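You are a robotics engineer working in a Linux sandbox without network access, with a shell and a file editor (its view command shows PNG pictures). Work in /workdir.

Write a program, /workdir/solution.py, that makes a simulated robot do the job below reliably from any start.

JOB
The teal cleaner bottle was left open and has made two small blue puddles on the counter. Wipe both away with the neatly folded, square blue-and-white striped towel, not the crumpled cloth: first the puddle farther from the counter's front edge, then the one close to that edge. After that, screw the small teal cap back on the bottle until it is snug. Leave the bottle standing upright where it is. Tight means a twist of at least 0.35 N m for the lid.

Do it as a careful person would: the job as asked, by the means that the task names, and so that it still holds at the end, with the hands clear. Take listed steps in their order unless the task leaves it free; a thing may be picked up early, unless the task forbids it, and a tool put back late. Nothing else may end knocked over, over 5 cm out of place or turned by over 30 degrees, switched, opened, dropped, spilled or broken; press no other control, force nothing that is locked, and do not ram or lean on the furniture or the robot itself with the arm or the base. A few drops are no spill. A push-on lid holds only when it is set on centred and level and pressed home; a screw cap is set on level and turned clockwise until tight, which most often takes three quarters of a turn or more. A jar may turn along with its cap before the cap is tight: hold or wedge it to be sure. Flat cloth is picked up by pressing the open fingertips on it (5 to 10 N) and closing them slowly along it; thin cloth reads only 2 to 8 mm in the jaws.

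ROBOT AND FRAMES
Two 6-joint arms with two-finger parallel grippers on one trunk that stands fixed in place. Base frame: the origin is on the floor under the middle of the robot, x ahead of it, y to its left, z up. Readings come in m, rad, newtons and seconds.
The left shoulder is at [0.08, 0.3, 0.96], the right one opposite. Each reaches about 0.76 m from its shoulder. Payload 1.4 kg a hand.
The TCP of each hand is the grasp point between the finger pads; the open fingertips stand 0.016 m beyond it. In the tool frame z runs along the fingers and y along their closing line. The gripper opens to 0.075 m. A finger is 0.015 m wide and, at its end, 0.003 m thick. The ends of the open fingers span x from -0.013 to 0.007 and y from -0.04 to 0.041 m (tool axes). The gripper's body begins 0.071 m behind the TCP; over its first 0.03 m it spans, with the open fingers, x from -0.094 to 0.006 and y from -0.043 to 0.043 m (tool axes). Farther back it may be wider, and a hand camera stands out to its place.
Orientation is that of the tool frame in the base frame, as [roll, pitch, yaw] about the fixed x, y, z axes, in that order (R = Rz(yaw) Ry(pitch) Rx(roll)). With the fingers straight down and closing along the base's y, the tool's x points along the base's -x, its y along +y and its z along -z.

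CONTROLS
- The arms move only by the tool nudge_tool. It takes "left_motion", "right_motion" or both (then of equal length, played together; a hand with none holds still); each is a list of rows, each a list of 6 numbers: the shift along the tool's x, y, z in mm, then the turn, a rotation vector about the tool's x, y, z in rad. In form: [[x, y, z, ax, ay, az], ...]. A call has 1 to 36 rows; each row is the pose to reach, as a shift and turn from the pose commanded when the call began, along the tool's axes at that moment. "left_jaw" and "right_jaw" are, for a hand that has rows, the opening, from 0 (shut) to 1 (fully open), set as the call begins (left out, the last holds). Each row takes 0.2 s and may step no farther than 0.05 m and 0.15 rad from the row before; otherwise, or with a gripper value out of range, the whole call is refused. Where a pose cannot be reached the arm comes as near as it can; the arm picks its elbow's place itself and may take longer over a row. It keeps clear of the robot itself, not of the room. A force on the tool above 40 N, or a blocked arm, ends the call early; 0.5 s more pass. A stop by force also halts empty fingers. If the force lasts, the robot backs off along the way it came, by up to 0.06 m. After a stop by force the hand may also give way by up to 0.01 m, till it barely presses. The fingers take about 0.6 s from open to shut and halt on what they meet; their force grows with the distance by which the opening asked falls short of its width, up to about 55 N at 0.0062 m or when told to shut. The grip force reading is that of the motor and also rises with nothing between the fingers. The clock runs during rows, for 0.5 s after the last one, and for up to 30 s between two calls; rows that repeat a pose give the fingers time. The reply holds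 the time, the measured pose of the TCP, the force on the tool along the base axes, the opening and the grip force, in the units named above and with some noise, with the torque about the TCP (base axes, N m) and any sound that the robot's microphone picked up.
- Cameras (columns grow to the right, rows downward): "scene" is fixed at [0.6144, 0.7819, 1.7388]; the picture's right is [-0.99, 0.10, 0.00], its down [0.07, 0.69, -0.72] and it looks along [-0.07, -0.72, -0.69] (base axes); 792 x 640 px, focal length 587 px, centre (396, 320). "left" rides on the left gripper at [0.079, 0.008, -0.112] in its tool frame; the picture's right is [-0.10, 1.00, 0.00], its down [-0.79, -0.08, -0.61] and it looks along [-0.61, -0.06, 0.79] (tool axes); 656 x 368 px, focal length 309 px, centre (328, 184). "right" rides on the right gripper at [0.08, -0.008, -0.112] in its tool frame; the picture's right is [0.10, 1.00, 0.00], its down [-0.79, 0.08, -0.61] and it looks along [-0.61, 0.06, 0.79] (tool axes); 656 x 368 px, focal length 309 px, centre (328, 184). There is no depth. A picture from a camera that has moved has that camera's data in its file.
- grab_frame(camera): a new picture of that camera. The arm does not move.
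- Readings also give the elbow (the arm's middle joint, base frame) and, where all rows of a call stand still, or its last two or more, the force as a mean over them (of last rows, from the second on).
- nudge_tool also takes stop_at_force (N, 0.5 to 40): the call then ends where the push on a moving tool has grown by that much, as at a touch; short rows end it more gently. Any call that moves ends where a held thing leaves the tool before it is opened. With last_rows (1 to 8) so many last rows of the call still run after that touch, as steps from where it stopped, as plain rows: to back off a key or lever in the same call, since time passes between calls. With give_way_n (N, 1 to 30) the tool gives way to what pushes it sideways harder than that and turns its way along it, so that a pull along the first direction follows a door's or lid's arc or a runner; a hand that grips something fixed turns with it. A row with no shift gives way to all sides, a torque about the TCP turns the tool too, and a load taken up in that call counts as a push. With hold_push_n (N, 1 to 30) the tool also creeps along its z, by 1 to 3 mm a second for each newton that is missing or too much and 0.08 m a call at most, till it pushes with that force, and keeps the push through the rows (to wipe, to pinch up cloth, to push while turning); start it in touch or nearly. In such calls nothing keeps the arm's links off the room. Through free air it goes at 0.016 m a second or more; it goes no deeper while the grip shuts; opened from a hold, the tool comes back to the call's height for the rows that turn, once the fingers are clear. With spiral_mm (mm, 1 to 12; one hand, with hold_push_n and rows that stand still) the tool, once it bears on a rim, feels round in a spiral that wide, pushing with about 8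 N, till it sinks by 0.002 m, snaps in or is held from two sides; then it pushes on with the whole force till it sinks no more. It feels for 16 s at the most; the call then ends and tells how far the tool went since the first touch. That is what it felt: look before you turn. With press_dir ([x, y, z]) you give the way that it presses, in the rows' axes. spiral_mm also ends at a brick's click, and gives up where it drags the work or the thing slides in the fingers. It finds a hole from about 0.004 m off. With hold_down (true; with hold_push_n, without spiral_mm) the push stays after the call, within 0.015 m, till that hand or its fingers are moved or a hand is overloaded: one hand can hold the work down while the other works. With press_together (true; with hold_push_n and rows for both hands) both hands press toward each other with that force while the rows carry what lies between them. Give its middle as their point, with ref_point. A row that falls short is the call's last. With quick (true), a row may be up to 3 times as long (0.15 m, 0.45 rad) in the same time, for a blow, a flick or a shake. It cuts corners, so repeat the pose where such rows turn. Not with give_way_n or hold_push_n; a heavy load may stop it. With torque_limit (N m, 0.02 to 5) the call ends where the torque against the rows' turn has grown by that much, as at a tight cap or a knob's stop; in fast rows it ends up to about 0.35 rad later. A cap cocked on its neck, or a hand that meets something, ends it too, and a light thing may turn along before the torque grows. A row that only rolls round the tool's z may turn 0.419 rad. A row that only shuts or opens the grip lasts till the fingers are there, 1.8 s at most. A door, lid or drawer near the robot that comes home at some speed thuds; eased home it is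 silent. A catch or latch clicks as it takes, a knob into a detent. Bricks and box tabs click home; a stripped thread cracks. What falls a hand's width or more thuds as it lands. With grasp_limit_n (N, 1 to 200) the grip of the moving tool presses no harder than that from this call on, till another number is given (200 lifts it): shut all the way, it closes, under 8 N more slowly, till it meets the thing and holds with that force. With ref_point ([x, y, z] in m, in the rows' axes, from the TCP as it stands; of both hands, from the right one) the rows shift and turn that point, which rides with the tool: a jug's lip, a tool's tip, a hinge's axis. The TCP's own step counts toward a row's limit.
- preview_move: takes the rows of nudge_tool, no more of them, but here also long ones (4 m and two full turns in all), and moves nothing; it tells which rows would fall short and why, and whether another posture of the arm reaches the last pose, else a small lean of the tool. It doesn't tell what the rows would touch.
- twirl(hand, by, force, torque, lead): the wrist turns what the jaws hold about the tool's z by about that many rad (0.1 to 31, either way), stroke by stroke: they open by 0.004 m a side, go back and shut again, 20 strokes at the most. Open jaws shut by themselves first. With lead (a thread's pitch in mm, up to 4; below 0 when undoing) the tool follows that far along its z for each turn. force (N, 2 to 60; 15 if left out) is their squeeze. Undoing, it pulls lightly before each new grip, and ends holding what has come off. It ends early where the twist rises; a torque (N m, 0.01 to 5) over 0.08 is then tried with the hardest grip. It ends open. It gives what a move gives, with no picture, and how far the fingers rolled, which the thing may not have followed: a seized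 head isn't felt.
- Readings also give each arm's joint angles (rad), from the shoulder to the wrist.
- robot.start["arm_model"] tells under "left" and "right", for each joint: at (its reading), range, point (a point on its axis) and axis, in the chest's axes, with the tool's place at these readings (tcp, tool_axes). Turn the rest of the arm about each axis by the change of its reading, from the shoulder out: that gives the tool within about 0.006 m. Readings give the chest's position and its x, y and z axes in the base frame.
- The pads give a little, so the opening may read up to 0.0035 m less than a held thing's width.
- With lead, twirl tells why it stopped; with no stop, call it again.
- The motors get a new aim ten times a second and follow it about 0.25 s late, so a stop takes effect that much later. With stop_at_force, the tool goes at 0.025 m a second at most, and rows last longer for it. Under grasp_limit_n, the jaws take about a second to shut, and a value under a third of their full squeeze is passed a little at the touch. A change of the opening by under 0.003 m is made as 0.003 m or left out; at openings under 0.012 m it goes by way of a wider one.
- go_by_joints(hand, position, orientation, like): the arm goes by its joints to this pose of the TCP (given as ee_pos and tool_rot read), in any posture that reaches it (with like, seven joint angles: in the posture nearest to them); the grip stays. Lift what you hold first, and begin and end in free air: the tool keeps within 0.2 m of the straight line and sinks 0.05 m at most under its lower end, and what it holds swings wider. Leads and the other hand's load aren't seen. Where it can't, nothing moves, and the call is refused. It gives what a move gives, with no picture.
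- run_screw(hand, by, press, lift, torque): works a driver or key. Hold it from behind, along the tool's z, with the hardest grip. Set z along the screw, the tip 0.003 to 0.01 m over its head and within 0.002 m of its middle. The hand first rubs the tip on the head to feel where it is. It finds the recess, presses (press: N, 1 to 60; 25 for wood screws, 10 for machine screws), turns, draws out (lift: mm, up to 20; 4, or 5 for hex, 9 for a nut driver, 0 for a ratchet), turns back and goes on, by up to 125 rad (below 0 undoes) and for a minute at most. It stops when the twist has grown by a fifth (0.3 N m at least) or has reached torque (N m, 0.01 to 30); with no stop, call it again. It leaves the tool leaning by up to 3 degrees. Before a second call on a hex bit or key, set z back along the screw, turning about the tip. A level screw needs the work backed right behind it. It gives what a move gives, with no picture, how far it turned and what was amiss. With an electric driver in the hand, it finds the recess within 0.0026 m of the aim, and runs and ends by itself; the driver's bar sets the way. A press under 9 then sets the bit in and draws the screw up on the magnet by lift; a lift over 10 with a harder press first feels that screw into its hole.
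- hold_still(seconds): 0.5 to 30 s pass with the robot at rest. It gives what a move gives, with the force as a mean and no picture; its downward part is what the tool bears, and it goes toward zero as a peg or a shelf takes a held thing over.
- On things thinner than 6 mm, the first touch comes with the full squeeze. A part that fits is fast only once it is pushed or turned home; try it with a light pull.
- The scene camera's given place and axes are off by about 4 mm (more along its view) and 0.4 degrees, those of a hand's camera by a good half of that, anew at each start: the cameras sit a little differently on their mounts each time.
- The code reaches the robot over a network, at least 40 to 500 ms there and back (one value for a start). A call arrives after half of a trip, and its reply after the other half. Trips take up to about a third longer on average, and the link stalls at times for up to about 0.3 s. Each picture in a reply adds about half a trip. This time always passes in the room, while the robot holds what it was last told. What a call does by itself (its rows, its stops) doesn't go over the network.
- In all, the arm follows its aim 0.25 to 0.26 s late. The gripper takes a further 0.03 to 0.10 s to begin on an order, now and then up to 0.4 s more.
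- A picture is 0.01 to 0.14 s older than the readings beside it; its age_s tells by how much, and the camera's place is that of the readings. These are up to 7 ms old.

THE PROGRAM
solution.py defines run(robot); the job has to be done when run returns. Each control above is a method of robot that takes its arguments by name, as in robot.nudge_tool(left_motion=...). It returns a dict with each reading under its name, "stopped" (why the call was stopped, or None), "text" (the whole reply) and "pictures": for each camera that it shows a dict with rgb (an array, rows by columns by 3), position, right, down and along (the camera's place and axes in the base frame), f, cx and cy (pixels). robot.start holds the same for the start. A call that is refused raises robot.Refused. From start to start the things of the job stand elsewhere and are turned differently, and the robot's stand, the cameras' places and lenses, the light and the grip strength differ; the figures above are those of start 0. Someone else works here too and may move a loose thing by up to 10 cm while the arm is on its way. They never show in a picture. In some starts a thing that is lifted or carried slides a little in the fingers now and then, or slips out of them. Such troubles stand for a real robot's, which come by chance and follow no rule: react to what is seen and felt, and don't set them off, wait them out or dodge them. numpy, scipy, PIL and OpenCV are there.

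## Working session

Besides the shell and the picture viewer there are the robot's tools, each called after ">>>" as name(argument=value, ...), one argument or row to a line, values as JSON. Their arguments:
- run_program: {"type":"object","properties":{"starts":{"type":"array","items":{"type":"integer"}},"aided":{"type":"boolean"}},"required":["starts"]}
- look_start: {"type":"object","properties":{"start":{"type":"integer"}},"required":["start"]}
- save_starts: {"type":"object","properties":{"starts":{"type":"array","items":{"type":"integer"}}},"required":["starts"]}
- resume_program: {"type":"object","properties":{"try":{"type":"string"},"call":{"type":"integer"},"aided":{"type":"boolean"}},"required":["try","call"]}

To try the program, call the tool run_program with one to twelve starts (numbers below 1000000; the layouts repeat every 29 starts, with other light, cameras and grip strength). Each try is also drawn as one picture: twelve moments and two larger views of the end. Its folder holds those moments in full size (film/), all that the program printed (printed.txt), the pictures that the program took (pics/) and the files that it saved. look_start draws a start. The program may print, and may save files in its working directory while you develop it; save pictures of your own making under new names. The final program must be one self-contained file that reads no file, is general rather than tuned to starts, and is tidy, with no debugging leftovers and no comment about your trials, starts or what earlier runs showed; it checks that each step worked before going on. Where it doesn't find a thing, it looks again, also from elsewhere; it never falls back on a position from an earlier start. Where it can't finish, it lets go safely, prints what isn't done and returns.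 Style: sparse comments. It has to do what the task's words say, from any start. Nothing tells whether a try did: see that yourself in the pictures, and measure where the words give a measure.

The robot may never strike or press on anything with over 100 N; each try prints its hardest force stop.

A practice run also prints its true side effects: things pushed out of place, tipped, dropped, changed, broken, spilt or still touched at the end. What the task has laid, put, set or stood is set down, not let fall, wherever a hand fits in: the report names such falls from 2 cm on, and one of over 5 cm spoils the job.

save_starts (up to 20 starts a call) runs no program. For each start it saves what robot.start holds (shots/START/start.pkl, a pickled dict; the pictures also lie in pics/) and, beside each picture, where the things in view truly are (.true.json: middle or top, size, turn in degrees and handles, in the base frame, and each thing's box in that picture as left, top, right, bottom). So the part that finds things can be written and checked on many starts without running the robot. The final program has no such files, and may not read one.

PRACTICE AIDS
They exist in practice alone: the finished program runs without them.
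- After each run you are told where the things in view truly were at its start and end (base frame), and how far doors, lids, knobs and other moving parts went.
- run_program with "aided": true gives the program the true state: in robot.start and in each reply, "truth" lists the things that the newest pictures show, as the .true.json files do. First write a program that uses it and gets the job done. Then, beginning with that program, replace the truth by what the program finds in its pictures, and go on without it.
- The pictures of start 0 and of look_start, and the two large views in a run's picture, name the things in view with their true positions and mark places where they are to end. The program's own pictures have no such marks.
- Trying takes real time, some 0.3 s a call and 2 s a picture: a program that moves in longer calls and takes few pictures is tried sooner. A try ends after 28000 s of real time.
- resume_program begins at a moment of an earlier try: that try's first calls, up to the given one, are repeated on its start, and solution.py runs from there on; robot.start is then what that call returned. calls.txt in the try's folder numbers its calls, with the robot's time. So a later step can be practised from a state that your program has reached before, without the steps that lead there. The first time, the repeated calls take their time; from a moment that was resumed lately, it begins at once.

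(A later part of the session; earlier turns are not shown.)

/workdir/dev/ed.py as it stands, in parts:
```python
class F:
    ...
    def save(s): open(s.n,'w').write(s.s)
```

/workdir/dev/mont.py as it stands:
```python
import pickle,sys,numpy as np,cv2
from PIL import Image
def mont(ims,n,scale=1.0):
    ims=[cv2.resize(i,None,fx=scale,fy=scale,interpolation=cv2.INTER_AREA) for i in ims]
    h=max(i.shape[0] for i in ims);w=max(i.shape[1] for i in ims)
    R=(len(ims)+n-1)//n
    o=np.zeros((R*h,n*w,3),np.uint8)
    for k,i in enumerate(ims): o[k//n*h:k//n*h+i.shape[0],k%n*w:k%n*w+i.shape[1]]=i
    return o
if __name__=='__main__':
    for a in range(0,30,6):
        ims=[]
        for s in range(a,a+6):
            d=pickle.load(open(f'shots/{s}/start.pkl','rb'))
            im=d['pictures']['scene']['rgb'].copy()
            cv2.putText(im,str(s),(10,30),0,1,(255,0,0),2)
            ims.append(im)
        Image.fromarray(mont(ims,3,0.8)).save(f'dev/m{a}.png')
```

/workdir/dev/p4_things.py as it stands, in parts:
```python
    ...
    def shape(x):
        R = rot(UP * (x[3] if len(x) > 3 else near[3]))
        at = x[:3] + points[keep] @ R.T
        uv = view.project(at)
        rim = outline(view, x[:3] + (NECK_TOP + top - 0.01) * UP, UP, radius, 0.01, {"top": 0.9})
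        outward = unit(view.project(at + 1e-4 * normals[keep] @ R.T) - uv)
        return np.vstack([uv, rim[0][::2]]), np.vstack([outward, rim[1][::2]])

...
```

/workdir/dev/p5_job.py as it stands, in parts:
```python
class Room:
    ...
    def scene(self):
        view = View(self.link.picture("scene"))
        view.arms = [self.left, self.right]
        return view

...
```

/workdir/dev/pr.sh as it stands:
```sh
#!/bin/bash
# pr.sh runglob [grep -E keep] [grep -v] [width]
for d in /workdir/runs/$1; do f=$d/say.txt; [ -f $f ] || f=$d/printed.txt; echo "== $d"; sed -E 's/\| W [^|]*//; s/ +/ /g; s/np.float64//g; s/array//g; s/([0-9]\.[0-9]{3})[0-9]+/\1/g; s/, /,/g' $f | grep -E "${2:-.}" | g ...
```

>>> run_program(
  starts=[3064,251,3122,3151,3180,3209,3238,3267],
  aided=true,
)

```text
start 3064: the program ran to its end; ended at 415 s after 256 calls; force stops 0; side effects: none; picture: runs/044_start3064/film.png
truly, at the start (base frame, m): folded tea towel middle [0.68, 0.3, 0.922], turned -90.0 degrees; cleaner bottle middle [0.55, -0.199, 1.038], turned -82.0 degrees; lid middle [0.55, -0.08, 0.926], turned -90.0 degrees; utensil drawer middle [0.688, 0.228, 0.727], slid to 0.0 (shut 0.0, open 0.42); towel drawer middle [0.687, -0.44, 0.725], slid to 0.0 (shut 0.0, open 0.42); dish cloth middle [0.702, 0.532, 0.927], its own corners [[0.622, 0.569, 0.915], [0.635, 0.51, 0.916], [0.769, 0.43, 0.915], [0.778, 0.639, 0.915]], 53% lying open
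truly, at the end (base frame, m): folded tea towel middle [0.686, 0.312, 0.922], turned -92.0 degrees; cleaner bottle middle [0.558, -0.204, 1.038], turned -85.0 degrees; lid middle [0.558, -0.204, 1.154], turned 55.0 degrees
truly, parts that move: utensil drawer slides from 0 (shut) to 420 (open) mm: 0 at the start, 0 to 0 on the way, 0 at the end; towel drawer slides from 0 (shut) to 420 (open) mm: 0 at the start, 0 to 0 on the way, 0 at the end
[231] Trouble: the bottle is not back in its place.
[256] Both puddles are wiped and the cap is tight.

start 251: the program ran to its end; ended at 447 s after 258 calls; force stops 0; side effects: none; picture: runs/044_start251/film.png
truly, at the start (base frame, m): folded tea towel middle [0.68, 0.3, 0.922], turned -90.0 degrees; cleaner bottle middle [0.55, -0.199, 1.038], turned -82.0 degrees; lid middle [0.55, -0.08, 0.926], turned -90.0 degrees; utensil drawer middle [0.688, 0.228, 0.727], slid to 0.0 (shut 0.0, open 0.42); towel drawer middle [0.687, -0.44, 0.725], slid to 0.0 (shut 0.0, open 0.42); dish cloth middle [0.702, 0.532, 0.927], its own corners [[0.622, 0.569, 0.915], [0.635, 0.51, 0.916], [0.769, 0.43, 0.915], [0.778, 0.639, 0.915]], 53% lying open
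truly, at the end (base frame, m): folded tea towel middle [0.685, 0.312, 0.922], turned -87.0 degrees; cleaner bottle middle [0.547, -0.197, 1.038], turned -84.0 degrees; lid middle [0.547, -0.197, 1.154], turned 53.0 degrees
truly, parts that move: utensil drawer slides from 0 (shut) to 420 (open) mm: 0 at the start, 0 to 0 on the way, 0 at the end; towel drawer slides from 0 (shut) to 420 (open) mm: 0 at the start, 0 to 0 on the way, 0 at the end
[60] Trouble: the right hand cannot reach [ 0.63 -0.05  1.03].
[258] Both puddles are wiped and the cap is tight.

start 3122: the program ran to its end; ended at 415 s after 218 calls; force stops 0; side effects: none; picture: runs/044_start3122/film.png
truly, at the start (base frame, m): folded tea towel middle [0.68, 0.3, 0.922], turned -90.0 degrees; cleaner bottle middle [0.55, -0.199, 1.038], turned -82.0 degrees; lid middle [0.55, -0.08, 0.926], turned -90.0 degrees; utensil drawer middle [0.688, 0.228, 0.727], slid to 0.0 (shut 0.0, open 0.42); towel drawer middle [0.687, -0.44, 0.725], slid to 0.0 (shut 0.0, open 0.42); dish cloth middle [0.702, 0.532, 0.927], its own corners [[0.622, 0.569, 0.915], [0.635, 0.51, 0.916], [0.769, 0.43, 0.915], [0.778, 0.639, 0.915]], 53% lying open; mug middle [0.805, -0.38, 0.961], turned -120.0 degrees
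truly, at the end (base frame, m): folded tea towel middle [0.683, 0.314, 0.922], turned -88.0 degrees; cleaner bottle middle [0.546, -0.195, 1.038], turned -88.0 degrees; lid middle [0.546, -0.195, 1.154], turned 56.0 degrees
truly, parts that move: utensil drawer slides from 0 (shut) to 420 (open) mm: 0 at the start, 0 to 0 on the way, 0 at the end; towel drawer slides from 0 (shut) to 420 (open) mm: 0 at the start, 0 to 0 on the way, 0 at the end
[218] Both puddles are wiped and the cap is tight.

start 3151: the program ran to its end; ended at 352 s after 209 calls; force stops 0; side effects: none; picture: runs/044_start3151/film.png
truly, at the start (base frame, m): folded tea towel middle [0.68, 0.3, 0.922], turned -90.0 degrees; cleaner bottle middle [0.55, -0.199, 1.038], turned -82.0 degrees; lid middle [0.55, -0.08, 0.926], turned -90.0 degrees; utensil drawer middle [0.688, 0.228, 0.727], slid to 0.0 (shut 0.0, open 0.42); towel drawer middle [0.687, -0.44, 0.725], slid to 0.0 (shut 0.0, open 0.42); dish cloth middle [0.702, 0.532, 0.927], its own corners [[0.622, 0.569, 0.915], [0.635, 0.51, 0.916], [0.769, 0.43, 0.915], [0.778, 0.639, 0.915]], 53% lying open; mug middle [0.805, -0.38, 0.961], turned -120.0 degrees
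truly, at the end (base frame, m): folded tea towel middle [0.689, 0.296, 0.922], turned -92.0 degrees; cleaner bottle middle [0.556, -0.205, 1.038], turned -85.0 degrees; lid middle [0.556, -0.205, 1.154], turned 53.0 degrees
truly, parts that move: utensil drawer slides from 0 (shut) to 420 (open) mm: 0 at the start, 0 to 0 on the way, 0 at the end; towel drawer slides from 0 (shut) to 420 (open) mm: 0 at the start, 0 to 0 on the way, 0 at the end
[209] Both puddles are wiped and the cap is tight.

start 3180: the program ran to its end; ended at 431 s after 223 calls; force stops 0; side effects: none; picture: runs/044_start3180/film.png
truly, at the start (base frame, m): folded tea towel middle [0.68, 0.3, 0.922], turned -90.0 degrees; cleaner bottle middle [0.55, -0.199, 1.038], turned -82.0 degrees; lid middle [0.55, -0.08, 0.926], turned -90.0 degrees; utensil drawer middle [0.688, 0.228, 0.727], slid to 0.0 (shut 0.0, open 0.42); towel drawer middle [0.687, -0.44, 0.725], slid to 0.0 (shut 0.0, open 0.42); dish cloth middle [0.702, 0.532, 0.927], its own corners [[0.622, 0.569, 0.915], [0.635, 0.51, 0.916], [0.769, 0.43, 0.915], [0.778, 0.639, 0.915]], 53% lying open
truly, at the end (base frame, m): folded tea towel middle [0.692, 0.293, 0.922], turned -93.0 degrees; cleaner bottle middle [0.549, -0.197, 1.038], turned -86.0 degrees; lid middle [0.549, -0.197, 1.154], turned 55.0 degrees
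truly, parts that move: utensil drawer slides from 0 (shut) to 420 (open) mm: 0 at the start, 0 to 0 on the way, 0 at the end; towel drawer slides from 0 (shut) to 420 (open) mm: 0 at the start, 0 to 0 on the way, 0 at the end
[223] Both puddles are wiped and the cap is tight.

start 3209: the program ran to its end; ended at 320 s after 198 calls; force stops 0; side effects: none; picture: runs/044_start3209/film.png
truly, at the start (base frame, m): folded tea towel middle [0.68, 0.3, 0.922], turned -90.0 degrees; cleaner bottle middle [0.55, -0.199, 1.038], turned -82.0 degrees; lid middle [0.55, -0.08, 0.926], turned -90.0 degrees; utensil drawer middle [0.688, 0.228, 0.727], slid to 0.0 (shut 0.0, open 0.42); towel drawer middle [0.687, -0.44, 0.725], slid to 0.0 (shut 0.0, open 0.42); dish cloth middle [0.702, 0.532, 0.927], its own corners [[0.622, 0.569, 0.915], [0.635, 0.51, 0.916], [0.769, 0.43, 0.915], [0.778, 0.639, 0.915]], 53% lying open; mug middle [0.805, -0.38, 0.961], turned -120.0 degrees
truly, at the end (base frame, m): folded tea towel middle [0.681, 0.317, 0.922], turned -93.0 degrees; cleaner bottle middle [0.539, -0.2, 1.038], turned -84.0 degrees; lid middle [0.539, -0.2, 1.154], turned 55.0 degrees
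truly, parts that move: utensil drawer slides from 0 (shut) to 420 (open) mm: 0 at the start, 0 to 0 on the way, 0 at the end; towel drawer slides from 0 (shut) to 420 (open) mm: 0 at the start, 0 to 0 on the way, 0 at the end
[198] Both puddles are wiped and the cap is tight.

start 3238: the program ran to its end; ended at 343 s after 225 calls; force stops 0; side effects: none; picture: runs/044_start3238/film.png
truly, at the start (base frame, m): folded tea towel middle [0.68, 0.3, 0.922], turned -90.0 degrees; cleaner bottle middle [0.55, -0.199, 1.038], turned -82.0 degrees; lid middle [0.55, -0.08, 0.926], turned -90.0 degrees; utensil drawer middle [0.688, 0.228, 0.727], slid to 0.0 (shut 0.0, open 0.42); towel drawer middle [0.687, -0.44, 0.725], slid to 0.0 (shut 0.0, open 0.42); dish cloth middle [0.702, 0.532, 0.927], its own corners [[0.622, 0.569, 0.915], [0.635, 0.51, 0.916], [0.769, 0.43, 0.915], [0.778, 0.639, 0.915]], 53% lying open; mug middle [0.805, -0.38, 0.961], turned -120.0 degrees
truly, at the end (base frame, m): folded tea towel middle [0.687, 0.286, 0.922], turned -98.0 degrees; cleaner bottle middle [0.553, -0.201, 1.038], turned -82.0 degrees; lid middle [0.553, -0.201, 1.154], turned 53.0 degrees
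truly, parts that move: utensil drawer slides from 0 (shut) to 420 (open) mm: 0 at the start, 0 to 0 on the way, 0 at the end; towel drawer slides from 0 (shut) to 420 (open) mm: 0 at the start, 0 to 0 on the way, 0 at the end
[225] Both puddles are wiped and the cap is tight.

start 3267: the program ran to its end; ended at 451 s after 260 calls; force stops 0; side effects: none; picture: runs/044_start3267/film.png
truly, at the start (base frame, m): folded tea towel middle [0.68, 0.3, 0.922], turned -90.0 degrees; cleaner bottle middle [0.55, -0.199, 1.038], turned -82.0 degrees; lid middle [0.55, -0.08, 0.926], turned -90.0 degrees; utensil drawer middle [0.688, 0.228, 0.727], slid to 0.0 (shut 0.0, open 0.42); towel drawer middle [0.687, -0.44, 0.725], slid to 0.0 (shut 0.0, open 0.42); dish cloth middle [0.702, 0.532, 0.927], its own corners [[0.622, 0.569, 0.915], [0.635, 0.51, 0.916], [0.769, 0.43, 0.915], [0.778, 0.639, 0.915]], 53% lying open; mug middle [0.805, -0.38, 0.961], turned -120.0 degrees
truly, at the end (base frame, m): folded tea towel middle [0.684, 0.304, 0.922], turned -86.0 degrees; cleaner bottle middle [0.546, -0.198, 1.038], turned -87.0 degrees; lid middle [0.546, -0.198, 1.154], turned 55.0 degrees
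truly, parts that move: utensil drawer slides from 0 (shut) to 420 (open) mm: 0 at the start, 0 to 0 on the way, 0 at the end; towel drawer slides from 0 (shut) to 420 (open) mm: 0 at the start, 0 to 0 on the way, 0 at the end
[201] Trouble: the arm was stopped while it moved the bottle.
[223] Trouble: the arm was stopped while it moved the bottle.
[260] Both puddles are wiped and the cap is tight.
```

```bash
cd /workdir/dev; ./pr.sh '044_start3267' 'lifted|carry|STOP|Trouble|back|into|engaged|TEXT|Both|Not' '^$' 200; ./pr.sh '044_start3064' 'lifted|carry|STOP|Trouble|back|into|engaged|TEXT|Both|Not|bottle' '^$' 200 | tail -24; ./pr.sh '044_start251' '.' '^$' 220 | sed -n 1,30p
```

```text
== /workdir/runs/044_start3267
<99> engaged [87.871 44.825 ] [-3.148 -2.972 0.573] | B [0.552,-0.205,1.038] -128.0 0 C [0.551,-0.204,1.156] -123.0 0
<108> engaged [88. 93.324] [-2.386 -3.724 -0.639] | B [0.552,-0.216,1.038] -168.0 0 C [0.553,-0.215,1.156] 149.0 0
<117> engaged [ 84.037 152.783] [-0.663 -0.581 -0.780] | B [0.555,-0.22,1.038] 169.0 0 C [0.555,-0.22,1.155] 65.0 0
<126> engaged [ 59.741 201.421] [-1.883 2.534 -0.331] | B [0.556,-0.222,1.038] 157.0 0 C [0.556,-0.222,1.154] 6.0 0
<129> engaged [ 28.794 212.699] [-0.889 3.359 -1.180] | B [0.557,-0.221,1.038] 157.0 0 C [0.557,-0.22,1.154] -22.0 0
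<138> engaged [ 47.910 232.039] [ 1.907 -0.803 0.860] | B [0.56,-0.227,1.038] 127.0 0 C [0.56,-0.227,1.154] -70.0 0
<175> back [-8.038 28.542 0. ] 132.512 | B [0.56,-0.228,1.038] 125.0 0 C [0.56,-0.228,1.154] -93.0 0
<193> back [-5.592 26.784 0. ] 15.551 | B [0.558,-0.226,1.038] -105.0 0 C [0.558,-0.226,1.154] 38.0 0
 <201> STOP stopped in row 3 (right hand): the arm was blocked; the commanded pose is now the measured one
Trouble: the arm was stopped while it moved the bottle.
<207> back [-27.981 15.642 0. ] 19.522 | B [0.557,-0.225,1.038] -105.0 0 C [0.557,-0.225,1.154] 38.0 0
 <223> STOP stopped in row 3 (right hand): the arm was blocked; the commanded pose is now the measured one
Trouble: the arm was stopped while it moved the bottle.
<229> back [-24.833 18.133 0. ] 19.214 | B [0.555,-0.227,1.038] -105.0 0 C [0.555,-0.227,1.154] 38.0 0
<245> lifted 3.300 2.253 1.024 | B [0.553,-0.228,1.038] -106.0 1 C [0.554,-0.228,1.154] 37.0 1
<247> carry 2.222 3.300 | B [0.548,-0.212,1.038] -97.0 1 C [0.549,-0.213,1.154] 46.0 1
<249> carry 2.705 3.300 | B [0.546,-0.199,1.039] -88.0 1 C [0.547,-0.2,1.155] 54.0 1
<254> back [ 4.438 -1.807 0. ] 0.249 | B [0.547,-0.198,1.038] -87.0 0 C [0.547,-0.198,1.154] 55.0 0
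Both puddles are wiped and the cap is tight.
<143> engaged [ 45.113 234.895] [ 1.846 -0.384 0.067] | B [0.553,-0.238,1.038] 127.0 1 C [0.552,-0.238,1.154] -69.0 0
<181> bottle [ 0.554 -0.245 0.913 -0.81 ] -46.412 0.246 | B [0.553,-0.239,1.038] 124.0 0 C [0.552,-0.239,1.154] -96.0 1
<184> bottle [ 0.575 -0.234 0.907 -1.022 ] -58.554 0.545 | B [0.553,-0.239,1.038] 124.0 0 C [0.552,-0.239,1.154] -96.0 1
<184> back [-1.514 37.048 0. ] 153.884 | B [0.553,-0.239,1.038] 124.0 0 C [0.552,-0.239,1.154] -96.0 1
<201> bottle [ 0.557 -0.248 0.916 1.214] 69.569 0.258 | B [0.556,-0.242,1.038] -83.0 0 C [0.556,-0.242,1.154] 57.0 0
<204> bottle [ 0.575 -0.235 0.911 1.712] 98.116 0.633 | B [0.555,-0.242,1.038] -83.0 0 C [0.555,-0.242,1.154] 57.0 0
<204> back [-2.186 41.213 0. ] -2.787 | B [0.555,-0.242,1.038] -83.0 0 C [0.555,-0.242,1.154] 57.0 0
<212> lifted 4.5 7.516 0.999 | B [0.556,-0.242,1.043] -83.0 0 C [0.556,-0.242,1.159] 58.0 0
<214> carry 7.344 4.582 | B [0.558,-0.231,1.042] -83.0 0 C [0.558,-0.23,1.158] 57.0 0
<216> carry 8.681 4.598 | B [0.558,-0.219,1.043] -85.0 0 C [0.558,-0.218,1.159] 56.0 0
<218> carry 9.694 4.563 | B [0.557,-0.204,1.044] -85.0 1 C [0.556,-0.204,1.16] 55.0 1
<220> bottle [ 0.552 -0.214 0.930 1.772] 101.534 0.333 | B [0.557,-0.204,1.038] -85.0 0 C [0.556,-0.204,1.154] 55.0 1
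<223> bottle [ 0.577 -0.197 0.910 1.67 ] 95.683 0.654 | B [0.557,-0.204,1.038] -85.0 0 C [0.556,-0.204,1.154] 55.0 0
<223> back [-3.123 0.832 0. ] -0.353 | B [0.557,-0.204,1.038] -85.0 0 C [0.556,-0.204,1.154] 55.0 0
<228> bottle [ 0.566 -0.205 0.900 1.652] 94.705 0.538 | B [0.558,-0.204,1.038] -86.0 0 C [0.558,-0.204,1.154] 55.0 0
<231> bottle [ 0.575 -0.195 0.912 1.680] 96.267 0.674 | B [0.558,-0.204,1.038] -86.0 0 C [0.558,-0.204,1.154] 55.0 0
Trouble: the bottle is not back in its place.
<232> bottle [ 0.566 -0.205 0.901 1.654] 94.777 0.550 | B [0.558,-0.204,1.038] -86.0 0 C [0.558,-0.204,1.154] 55.0 0
<232> back [-35.604 -0.644 0. ] 0.551 | B [0.558,-0.204,1.038] -86.0 0 C [0.558,-0.204,1.154] 55.0 0
<247> bottle [ 0.566 -0.204 0.897 1.695 ] 97.118 0.413 | B [0.558,-0.204,1.038] -85.0 0 C [0.558,-0.204,1.154] 55.0 0
<250> bottle [ 0.576 -0.196 0.910 1.691] 96.897 0.686 | B [0.558,-0.204,1.038] -85.0 0 C [0.558,-0.204,1.154] 55.0 0
<250> back [-6.092 1.776 0. ] -1.567 | B [0.558,-0.204,1.038] -85.0 0 C [0.558,-0.204,1.154] 55.0 0
<255> bottle [ 0.565 -0.206 0.902 1.649] 94.510 0.558 | B [0.558,-0.204,1.038] -85.0 0 C [0.558,-0.204,1.154] 55.0 0
Both puddles are wiped and the cap is tight.
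== /workdir/runs/044_start251
<19> puddles [([0.665 ,0.120]),([0.535,0.220])] | B [0.55,-0.199,1.038] -82.0 0 C [0.55,-0.08,0.926] -90.0 0
<23> towel (([0.684,0.278]),(0.052)) [ 0.178 -0.116 -0.116 -4.545 2.790 -1.946] | B [0.55,-0.199,1.038] -82.0 0 C [0.55,-0.08,0.926] -90.0 0
<23> hold 0.01 50 | B [0.55,-0.199,1.038] -82.0 0 C [0.55,-0.08,0.926] -90.0 0
<25> at hover (([0.682,0.29 ]),(0.052)) | B [0.55,-0.199,1.038] -82.0 0 C [0.55,-0.08,0.926] -90.0 0
<27> pressed [-2.153 1.213 0.348] [0.172 0.857 0.065] | B [0.55,-0.199,1.038] -82.0 0 C [0.55,-0.08,0.926] -90.0 0
<40> towel (([0.696,0.282]),(-0.104)) [ 0.178 -0.116 -0.116 -4.545 2.790 -1.946] | B [0.55,-0.199,1.038] -82.0 0 C [0.55,-0.08,0.926] -90.0 0
<40> wet 0.0 | B [0.55,-0.199,1.038] -82.0 0 C [0.55,-0.08,0.926] -90.0 0
<40> hold 0.02 49 | B [0.55,-0.199,1.038] -82.0 0 C [0.55,-0.08,0.926] -90.0 0
<42> at hover (([0.696,0.294]),(-0.104)) | B [0.55,-0.199,1.038] -82.0 0 C [0.55,-0.08,0.926] -90.0 0
<44> pressed [-2.635 1.928 0.793] [0.230 0.188 0.251] | B [0.55,-0.199,1.038] -82.0 0 C [0.55,-0.08,0.926] -90.0 0
<57> towel (([0.69,0.29]),(0.052)) [ 0.178 -0.116 -0.116 -4.545 2.790 -1.946] | B [0.55,-0.199,1.038] -82.0 0 C [0.55,-0.08,0.926] -90.0 0
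<57> wet 0.0 | B [0.55,-0.199,1.038] -82.0 0 C [0.55,-0.08,0.926] -90.0 0
<59> cap [ 0.580 -0.167 0.926 ] [ 0.535 -0.197 0.919 1.661] | B [0.55,-0.199,1.038] -82.0 0 C [0.55,-0.08,0.926] -90.0 0
Trouble: the right hand cannot reach [ 0.63 -0.05 1.03].
<61> bottle None None 0.4 | B [0.55,-0.199,1.038] -82.0 0 C [0.55,-0.08,0.926] -90.0 0
<64> bottle [ 0.57 -0.193 0.914 1.729] 99.070 0.619 | B [0.55,-0.199,1.038] -82.0 0 C [0.55,-0.08,0.926] -90.0 0
<65> cap [ 0.527 -0.143 0.926 ] [ 0.57 -0.193 0.914 1.729] | B [0.55,-0.199,1.038] -82.0 0 C [0.55,-0.08,0.926] -90.0 0
<68> inspect [ 0.538 -0.197 0.917 1.616] 0.395 0.456 0.461 | B [0.55,-0.199,1.038] -82.0 0 C [0.55,-0.08,0.926] -90.0 0
<72> cap [ 0.527 -0.142 0.926 ] [ 0.57 -0.193 0.914 1.729] | B [0.55,-0.199,1.038] -82.0 0 C [0.55,-0.08,0.926] -90.0 0
<77> inspect [ 0.538 -0.197 0.917 1.639] 0.380 0.456 0.456 | B [0.55,-0.199,1.038] -82.0 0 C [0.55,-0.08,0.926] -90.0 0
<81> cap [ 0.527 -0.142 0.926 ] [ 0.57 -0.193 0.914 1.729] | B [0.55,-0.199,1.038] -82.0 0 C [0.55,-0.08,0.926] -90.0 0
<86> inspect [ 0.538 -0.197 0.918 1.649] 0.388 0.456 0.456 | B [0.55,-0.199,1.038] -82.0 0 C [0.55,-0.08,0.926] -90.0 0
<89> cap [ 0.567 -0.073 0.926 ] [ 0.57 -0.193 0.914 1.729] | B [0.55,-0.199,1.038] -82.0 0 C [0.55,-0.08,0.926] -90.0 0
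<93> inspect [ 0.534 -0.197 0.921 1.805] 0.277 0.447 0.456 | B [0.55,-0.199,1.038] -82.0 0 C [0.55,-0.08,0.926] -90.0 0
<93> close look [ 0.544 -0.075 0.926 ] [-0.023 -0.001 0. ] | B [0.55,-0.199,1.038] -82.0 0 C [0.55,-0.08,0.926] -90.0 0
<93> bottle now [ 0.545 -0.197 0.914 1.729] | B [0.55,-0.199,1.038] -82.0 0 C [0.55,-0.08,0.926] -90.0 0
<93> grasp right [ 0. 11.] 0.066 | B [0.55,-0.199,1.038] -82.0 0 C [0.55,-0.08,0.926] -90.0 0
<96> close look [ 0.537 -0.077 0.933] | B [0.55,-0.199,1.038] -82.0 0 C [0.55,-0.08,0.926] -90.0 0
<103> at cap [0.67 0.892 3.851] | B [0.55,-0.199,1.038] -82.0 0 C [0.55,-0.08,0.926] -90.0 0
```

```bash
cd /workdir/dev; ls ../runs/044_start251/pics | head -60; cat p4_things.py; cat rp.py
```

```text
000_left.json
000_left.png
000_right.json
000_right.png
000_scene.json
000_scene.png
006_scene.json
006_scene.png
007_scene.json
007_scene.png
011_scene.json
011_scene.png
015_scene.json
015_scene.png
017_left.json
017_left.png
021_right.json
021_right.png
024_scene.json
024_scene.png
025_scene.json
025_scene.png
027_left.json
027_left.png
028_scene.json
028_scene.png
030_scene.json
030_scene.png
048_left.json
048_left.png
049_scene.json
049_scene.png
051_scene.json
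051_scene.png
070_left.json
070_left.png
071_scene.json
071_scene.png
073_scene.json
073_scene.png
075_scene.json
075_scene.png
077_left.json
077_left.png
080_scene.json
080_scene.png
083_right.json
083_right.png
088_scene.json
088_scene.png
094_right.json
094_right.png
099_scene.json
099_scene.png
105_right.json
105_right.png
108_left.json
108_left.png
113_right.json
113_right.png


def bottle_mesh():
    z = np.unique(np.r_[BOTTLE_PROFILE[:, 0], np.arange(0.014, NECK_TOP, 0.008)].round(4))
    a, b, n = (np.interp(z, BOTTLE_PROFILE[:, 0], column)[:, None] for column in BOTTLE_PROFILE.T[1:])
    angle = np.linspace(0, 2 * np.pi, 48, endpoint=False)
    r = (np.abs(np.cos(angle)) ** n + np.abs(np.sin(angle)) ** n) ** (-1 / n)
    mesh = np.stack([a * r * np.cos(angle), b * r * np.sin(angle), z[:, None] + 0 * r], -1)
    mesh = np.concatenate([mesh[:1] * [0.95, 0.95, 1], mesh, mesh[-1:] * [0.97, 0.97, 1]])
    return mesh, unit(np.cross(np.roll(mesh, -1, 1) - np.roll(mesh, 1, 1), np.gradient(mesh, axis=0)))


BOTTLE_MESH, BOTTLE_NORMALS = bottle_mesh()


def bottle_shape(view, near, capped=False):
    """The bottle's outline as a function of foot and yaw, for poses near the given one; labels are left out."""
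    facing = np.sum(((view.pos - near[:3]) @ rot(UP * near[3]) - BOTTLE_MESH) * BOTTLE_NORMALS, -1)
    i, j = np.nonzero(facing * np.roll(facing, -1, 1) < 0)
    k, m = np.nonzero(facing[:-1, ::2] * facing[1:, ::2] < 0)
    a, b = (np.r_[i, k], np.r_[j, 2 * m]), (np.r_[i, k + 1], np.r_[(j + 1) % facing.shape[1], 2 * m])
    t = (facing[a] / (facing[a] - facing[b]))[:, None]
    points, normals = (M[a] * (1 - t) + M[b] * t for M in (BOTTLE_MESH, BOTTLE_NORMALS))
    label = (np.abs(points[:, 0]) < 0.04) & (points[:, 2] > 0.012) & (points[:, 2] < 0.115)
    keep = np.flatnonzero(~label & (points[:, 2] < 0.222))
    cells = view.project(near[:3] + points[keep] @ rot(UP * near[3]).T) * norm(view.pos - near[:3]) / view.f // 0.006
    keep = keep[np.unique(cells, axis=0, return_index=True)[1]]  # evenly spread, however steep the view
    top, radius = (SEATED + CAP_H / 2, CAP_R) if capped else (0.0, NECK_R)

    def shape(x):
        R = rot(UP * (x[3] if len(x) > 3 else near[3]))
        at = x[:3] + points[keep] @ R.T
        uv = view.project(at)
        rim = outline(view, x[:3] + (NECK_TOP + top - 0.01) * UP, UP, radius, 0.01, {"top": 0.9})
        outward = unit(view.project(at + 1e-4 * normals[keep] @ R.T) - uv)
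        return np.vstack([uv, rim[0][::2]]), np.vstack([outward, rim[1][::2]])

    return shape


def fit_bottle(view, guess, reach, yaws, capped=False):
    """The bottle's foot and yaw, and the share of its outline that the picture bears out."""
    rough = []
    for yaw in yaws:
        score, foot = search_outline(view, bottle_shape(view, np.r_[guess, yaw], capped), guess, reach)
        rough.append((score, np.r_[foot, yaw]))
    best = (0.0, None)
    for score, x in sorted(rough, key=lambda item: -item[0])[:5]:
        for _ in range(3):
            x, share = fit_outline(view, bottle_shape(view, x, capped), x, np.array([0.03, 0.03, 0.004, 0.3]),
                                   prior=np.r_[x[:2], COUNTER, x[3]])
        if share > best[0] and abs(x[2] - COUNTER) < 0.028:
            best = (share, x)
    return best[::-1]


def teal_patches(view):
    mask = cv2.morphologyEx((view.teal & (view.hidden == 0)).astype(np.uint8), cv2.MORPH_OPEN, np.ones((3, 3)))
    _, _, stats, centres = cv2.connectedComponentsWithStats(mask)
    return [(stats[k, cv2.CC_STAT_AREA], centres[k]) for k in 1 + np.argsort(-stats[1:, cv2.CC_STAT_AREA])]


def within_reach(p):
    return 0.25 < p[0] < 0.85 and abs(p[1]) < 0.6


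def find_bottle(view):
    for area, centre in teal_patches(view)[:3]:
        middle = view.on_level(centre, COUNTER + 0.14)
        if within_reach(middle) and area * (norm(middle - view.pos) / view.f) ** 2 > 0.0025:
            pose, share = fit_bottle(view, middle - 0.14 * UP, 0.07, rad(np.arange(0, 180, 15)))
            if share > 0.35:
                return pose
    return None


def hide_bottle(view, pose):
    mesh = (pose[:3] + BOTTLE_MESH @ rot(UP * pose[3]).T)
    for rings in (mesh[:-7], mesh[-8:]):
        view.hide(rings.reshape(-1, 3), grow=3)


def teal_rise(view, top):
    """How far the teal reaches over the bare neck's top, in a picture taken from the side."""
    toward = unit((view.pos - top) * [1, 1, 0])
    rises, across = np.arange(-0.03, 0.06, 0.001), np.linspace(-0.03, 0.03, 21)
    points = (np.r_[top[:2], COUNTER + NECK_TOP] + CAP_R * toward
              + rises[:, None, None] * UP + across[:, None] * np.cross(UP, toward))
    teal = view.sample(view.tint, view.project(points)) > 0.5
    return rises[0] + 0.001 * np.sum(teal.sum(1) >= 5)


def find_cap(view):
    """The cap on the counter, or else a teal patch that may be a piece of it."""
    piece = None
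    for area, centre in teal_patches(view)[:8]:
        guess = view.on_level(centre, COUNTER + CAP_H / 2)
        if within_reach(guess) and 1e-4 < area * (norm(guess - view.pos) / view.f) ** 2 < 3e-3:
            place = locate(view, cap_shape(view, STANDING_CAP), guess, 0.025)
            if place is not None:
                return view.on_level(view.project(place), guess[2])
            piece = guess if piece is None else piece
    return piece


class Plan:
    """The counter from above at one height, with its colour taken as white."""

    CELL = 0.002
    X, Y = np.arange(0.2, 0.9, CELL), np.arange(-0.55, 0.65, CELL)

    def __init__(self, view, z=COUNTER):
        self.view = view
        self.points = np.stack(np.meshgrid(self.X, self.Y, [z], indexing="ij"), -1)[:, :, 0]
        uv = view.project(self.points).astype(np.float32)
        image = cv2.GaussianBlur(cv2.remap(view.img, uv, None, cv2.INTER_LINEAR), (0, 0), 0.8)
        self.seen = view.inside(uv) & (cv2.remap(view.hidden, uv, None, cv2.INTER_NEAREST) == 0)
        pixels = image[self.seen & (self.points[..., 0] > 0.5)]
        if len(pixels) < 500:
            pixels = image.reshape(-1, 3)
        low, high = np.percentile(pixels.min(1), [40, 80])
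        bright, burnt = image[..., 0] > 232, image.min(2) > 240
        image /= np.median(pixels[(pixels.min(1) >= low) & (pixels.min(1) <= high)], 0) + 1
        self.r, self.g, self.b = image.transpose(2, 0, 1)
        self.blue = (self.b - self.r) / (self.b + self.r + 0.05)
        self.glare = bright & (self.r > 1.05) & (burnt | (self.blue > 0.06))  # a lamp's reflection can pass for blue
        navy = (self.blue > 0.22) & (self.g < 0.78 * self.b) & (self.b > 0.25) & self.seen
        self.cloth = cv2.morphologyEx(navy.astype(np.uint8), cv2.MORPH_CLOSE, disc(5))

    def edge(self, contrast=0.06):
        """The x of the counter's front edge."""
        pale = cv2.GaussianBlur(np.minimum(self.b, 1) + 2 * np.minimum(self.blue, 0), (0, 0), 1.0)
        seen = self.seen[6:] & self.seen[:-6]
        step = np.clip(pale[6:] - pale[:-6], -0.2, 0.2) * seen
        x = self.X[3:-3]
        score = step.sum(1) / np.maximum(seen.sum(1), 100) * (x < 0.62)
        if score.max() < contrast:
            return None
        deepest = x[score > max(0.05, 0.45 * score.max())].max()
        peak = (x > deepest - 0.02) * np.maximum(score, 0) ** 4
        found = peak @ x / peak.sum() - 0.008  # the rounded rim is shaded
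        # From the front, it is the lower rim of the slab that stands out.
        return found + max(found - self.view.pos[0], 0) * SLAB / (self.view.pos[2] - COUNTER)

    def towel(self, edge):
        """The middle of the striped square and the heading of its stripes."""
        seen = (self.seen & (self.points[..., 0] > edge)).astype(np.float32)
        evidence = seen * (2.0 * self.cloth - 1).astype(np.float32)
        u, v = np.mgrid[-75:76, -75:76] * self.CELL
        yaws, scores = rad(np.arange(0, 90, 3)), []
        for yaw in yaws:
            reach = np.maximum(np.abs(u * np.cos(yaw) + v * np.sin(yaw)), np.abs(v * np.cos(yaw) - u * np.sin(yaw)))
            inner = (reach < TOWEL_SIDE / 2).astype(np.float32)
            kernel = inner - ((reach > TOWEL_SIDE / 2 + 0.006) & (reach < TOWEL_SIDE / 2 + 0.03))
            match, total, shown = (cv2.filter2D(layer, -1, k, borderType=cv2.BORDER_CONSTANT)
                                   for layer, k in ((evidence, kernel), (seen, np.abs(kernel)), (seen, inner)))
            scores.append(match / (total + 1000) * (shown > 0.45 * inner.sum()))
        score, best_yaw = np.max(scores, 0), yaws[np.argmax(scores, 0)]
        gx, gy = np.gradient(self.blue)
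        while score.max() > 0.55:
            peak = np.unravel_index(score.argmax(), score.shape)
            distance = norm(self.points - self.points[peak], axis=-1)
            stripes = (gy - 1j * gx)[(distance < 0.065) & (cv2.erode(seen, disc(3)) > 0)] ** 2
            # A crumpled cloth has stripes too, but not straight ones.
            if abs(stripes.sum()) > 0.92 * np.abs(stripes).sum():
                along = np.angle(stripes.sum()) / 2
                return self.points[peak][:2], along + wrap(best_yaw[peak] - along, np.pi / 2)
            score[distance < 0.1] = 0
        return None

    def wet(self):
        pale_blue = (self.blue > 0.09) & (self.g > 0.74 * self.b) & (self.g < 0.97 * self.b) & (self.b > 0.45)
        teal = ((self.g > 0.9 * self.b) & (self.r < 0.62 * self.g)).astype(np.uint8)
        mask = pale_blue & self.seen & ~self.glare & (cv2.dilate(self.cloth | teal, disc(7)) == 0)
        return cv2.morphologyEx(mask.astype(np.uint8), cv2.MORPH_OPEN, disc(1))

    def puddles(self, edge):
        """The middles of the blue patches on the counter's front part, the largest first."""
        mask = cv2.morphologyEx(self.wet(), cv2.MORPH_CLOSE, disc(4))
        mask[(self.X < edge + 0.005) | (self.X > edge + 0.33)] = 0
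        _, labels, stats, _ = cv2.connectedComponentsWithStats(mask)
        areas = stats[:, cv2.CC_STAT_AREA] * self.CELL ** 2
        bare = (np.abs(self.blue) < 0.08) & (self.b > 0.45)
        found = []
        for k in np.argsort(-areas):
            if k and 6e-4 < areas[k] < 6e-3:
                patch = (labels == k).astype(np.uint8)
                around = (cv2.dilate(patch, disc(10)) > cv2.dilate(patch, disc(3))) & self.seen
                points = self.points[patch > 0][:, :2]
                narrow, wide = np.sqrt(np.linalg.eigvalsh(np.cov(points.T)))
                # Unlike a blue thing, a puddle lets nearly all of the counter's blue through.
                if (bare[around].sum() > 0.8 * around.sum() and wide < 3 * narrow
                        and np.median(self.b[patch > 0]) > 0.82 * np.median(self.b[around])):
                    found.append(points.mean(0))
        return found


# replay helper: views with corrected camera from a log
import pickle,sys,glob,time
from PIL import Image
exec(open('/workdir/dev/p1_base.py').read()+open('/workdir/dev/p2_view.py').read()+open('/workdir/dev/p3_hand.py').read()+open('/workdir/dev/p4_things.py').read())
from mont import mont
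np.set_printoptions(precision=4,suppress=True,linewidth=200)
def load(r):
    L=pickle.load(open(glob.glob(f'/workdir/runs/{r}' if r.endswith('/') else f'/workdir/runs/{r}*')[0]+'/log.pkl','rb'))
    for o in L:
        for p in o.get('pictures',{}).values():
            if 'png' in p: p['rgb']=cv2.imdecode(p.pop('png'),1)
    return L
class FL:
    def __init__(s,r): s.reading=r
def views(L,side,offsets=None,model=None):
    link=FL(model or L[0]);h=Hand(link,side)
    if offsets is not None: h.offsets=rad(np.array(offsets,float))
    for i,o in enumerate(L):
        if side+'_ee_pos' in o: link.reading=o
        if side in o.get('pictures',{}): yield i,h,h.look(o['pictures'][side])
def draw(v,uvs,S=4,W=80):
    c=np.vstack(uvs).mean(0).astype(int);im=np.pad(v.rgb,((W*2,W*2),(W*2,W*2),(0,0)))[c[1]+W:c[1]+3*W,c[0]+W:c[0]+3*W]
    im=cv2.resize((255*(im/255)**0.7).astype(np.uint8),None,fx=S,fy=S,interpolation=cv2.INTER_CUBIC)
    for uv in uvs:
        for p in uv: cv2.circle(im,tuple(np.round((p-c+W+0.5)*S-0.5).astype(int).tolist()),1,(255,0,0),-1)
    return im
```

```bash
cd /workdir/dev; python3 -c "
from PIL import Image
import numpy as np
d='../runs/044_start251/pics/'
ims=[np.array(Image.open(d+n+'.png').convert('RGB')) for n in ('000_scene','073_scene')]
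b=[np.array(Image.open(d+n+'.png').convert('RGB')) for n in ('083_right','094_right')]
top=np.hstack(ims); bot=np.hstack(b); bot=np.pad(bot,((0,0),(0,top.shape[1]-bot.shape[1]),(0,0)))
Image.fromarray(np.vstack([top,bot])).save('v.png')"; sed -n 68,100p ../runs/044_start251/calls.txt
```

```text
68 127.8 s grab_frame
69 130.7 s nudge_tool
70 133.4 s nudge_tool
71 136.2 s nudge_tool
72 136.3 s grab_frame
73 140.1 s nudge_tool
74 142.8 s nudge_tool
75 144.4 s nudge_tool
76 146.9 s nudge_tool
77 147.1 s grab_frame
78 149.9 s nudge_tool
79 152.3 s nudge_tool
80 154.8 s nudge_tool
81 154.9 s grab_frame
82 158.3 s nudge_tool
83 160.7 s nudge_tool
84 162.3 s nudge_tool
85 164.8 s nudge_tool
86 164.9 s grab_frame
87 167.8 s nudge_tool
88 170.5 s nudge_tool
89 170.6 s grab_frame
90 173.4 s nudge_tool
91 175.1 s nudge_tool
92 178.2 s nudge_tool
93 178.3 s grab_frame
94 180.2 s nudge_tool
95 182.9 s nudge_tool
96 183.0 s grab_frame
97 185.6 s nudge_tool
98 187.0 s nudge_tool
99 188.5 s nudge_tool
100 189.9 s nudge_tool
```

View /workdir/dev/v.png

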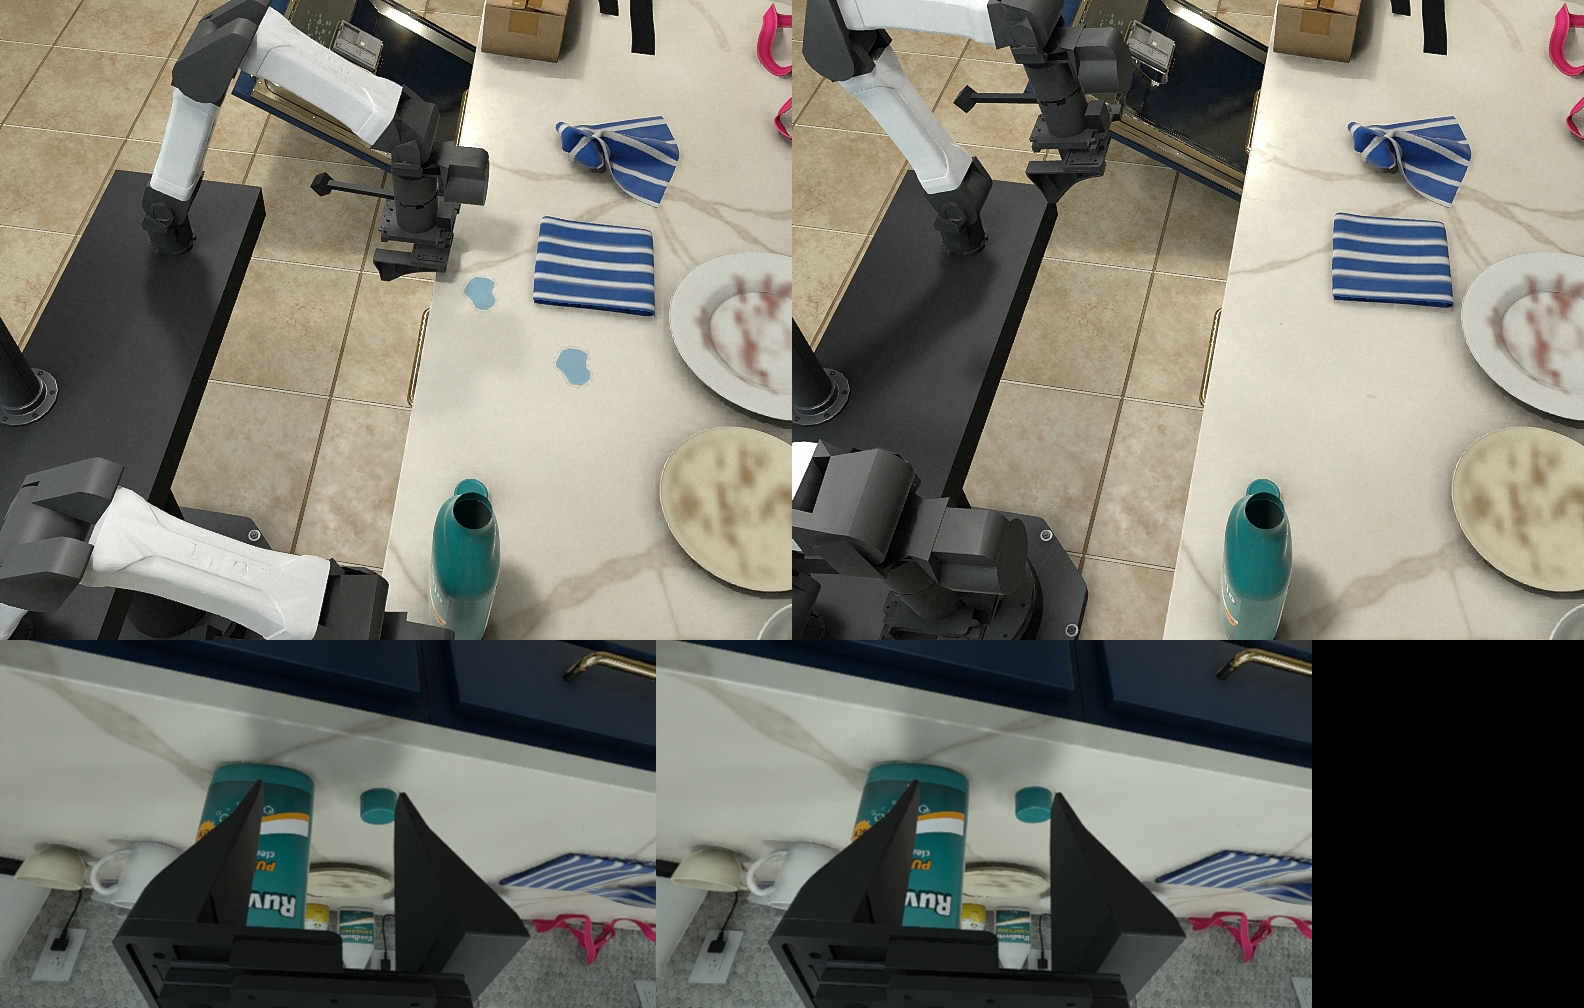

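```bash
cd /workdir/dev; python3 -c "
from PIL import Image
import numpy as np, glob
d='../runs/044_start251/pics/'
last=sorted(glob.glob(d+'*scene.png'))[-1]
ims=[Image.open(p).convert('RGB').crop((520,320,640,440)).resize((480,480),Image.BICUBIC) for p in (d+'000_scene.png',d+'049_scene.png',d+'073_scene.png',last)]
a=np.hstack([np.array(i) for i in ims]).astype(float)
Image.fromarray(np.vstack([a,np.clip((a-170)*3.5,0,255)]).astype(np.uint8)).save('v.png')"
```

```text
(no output)
```

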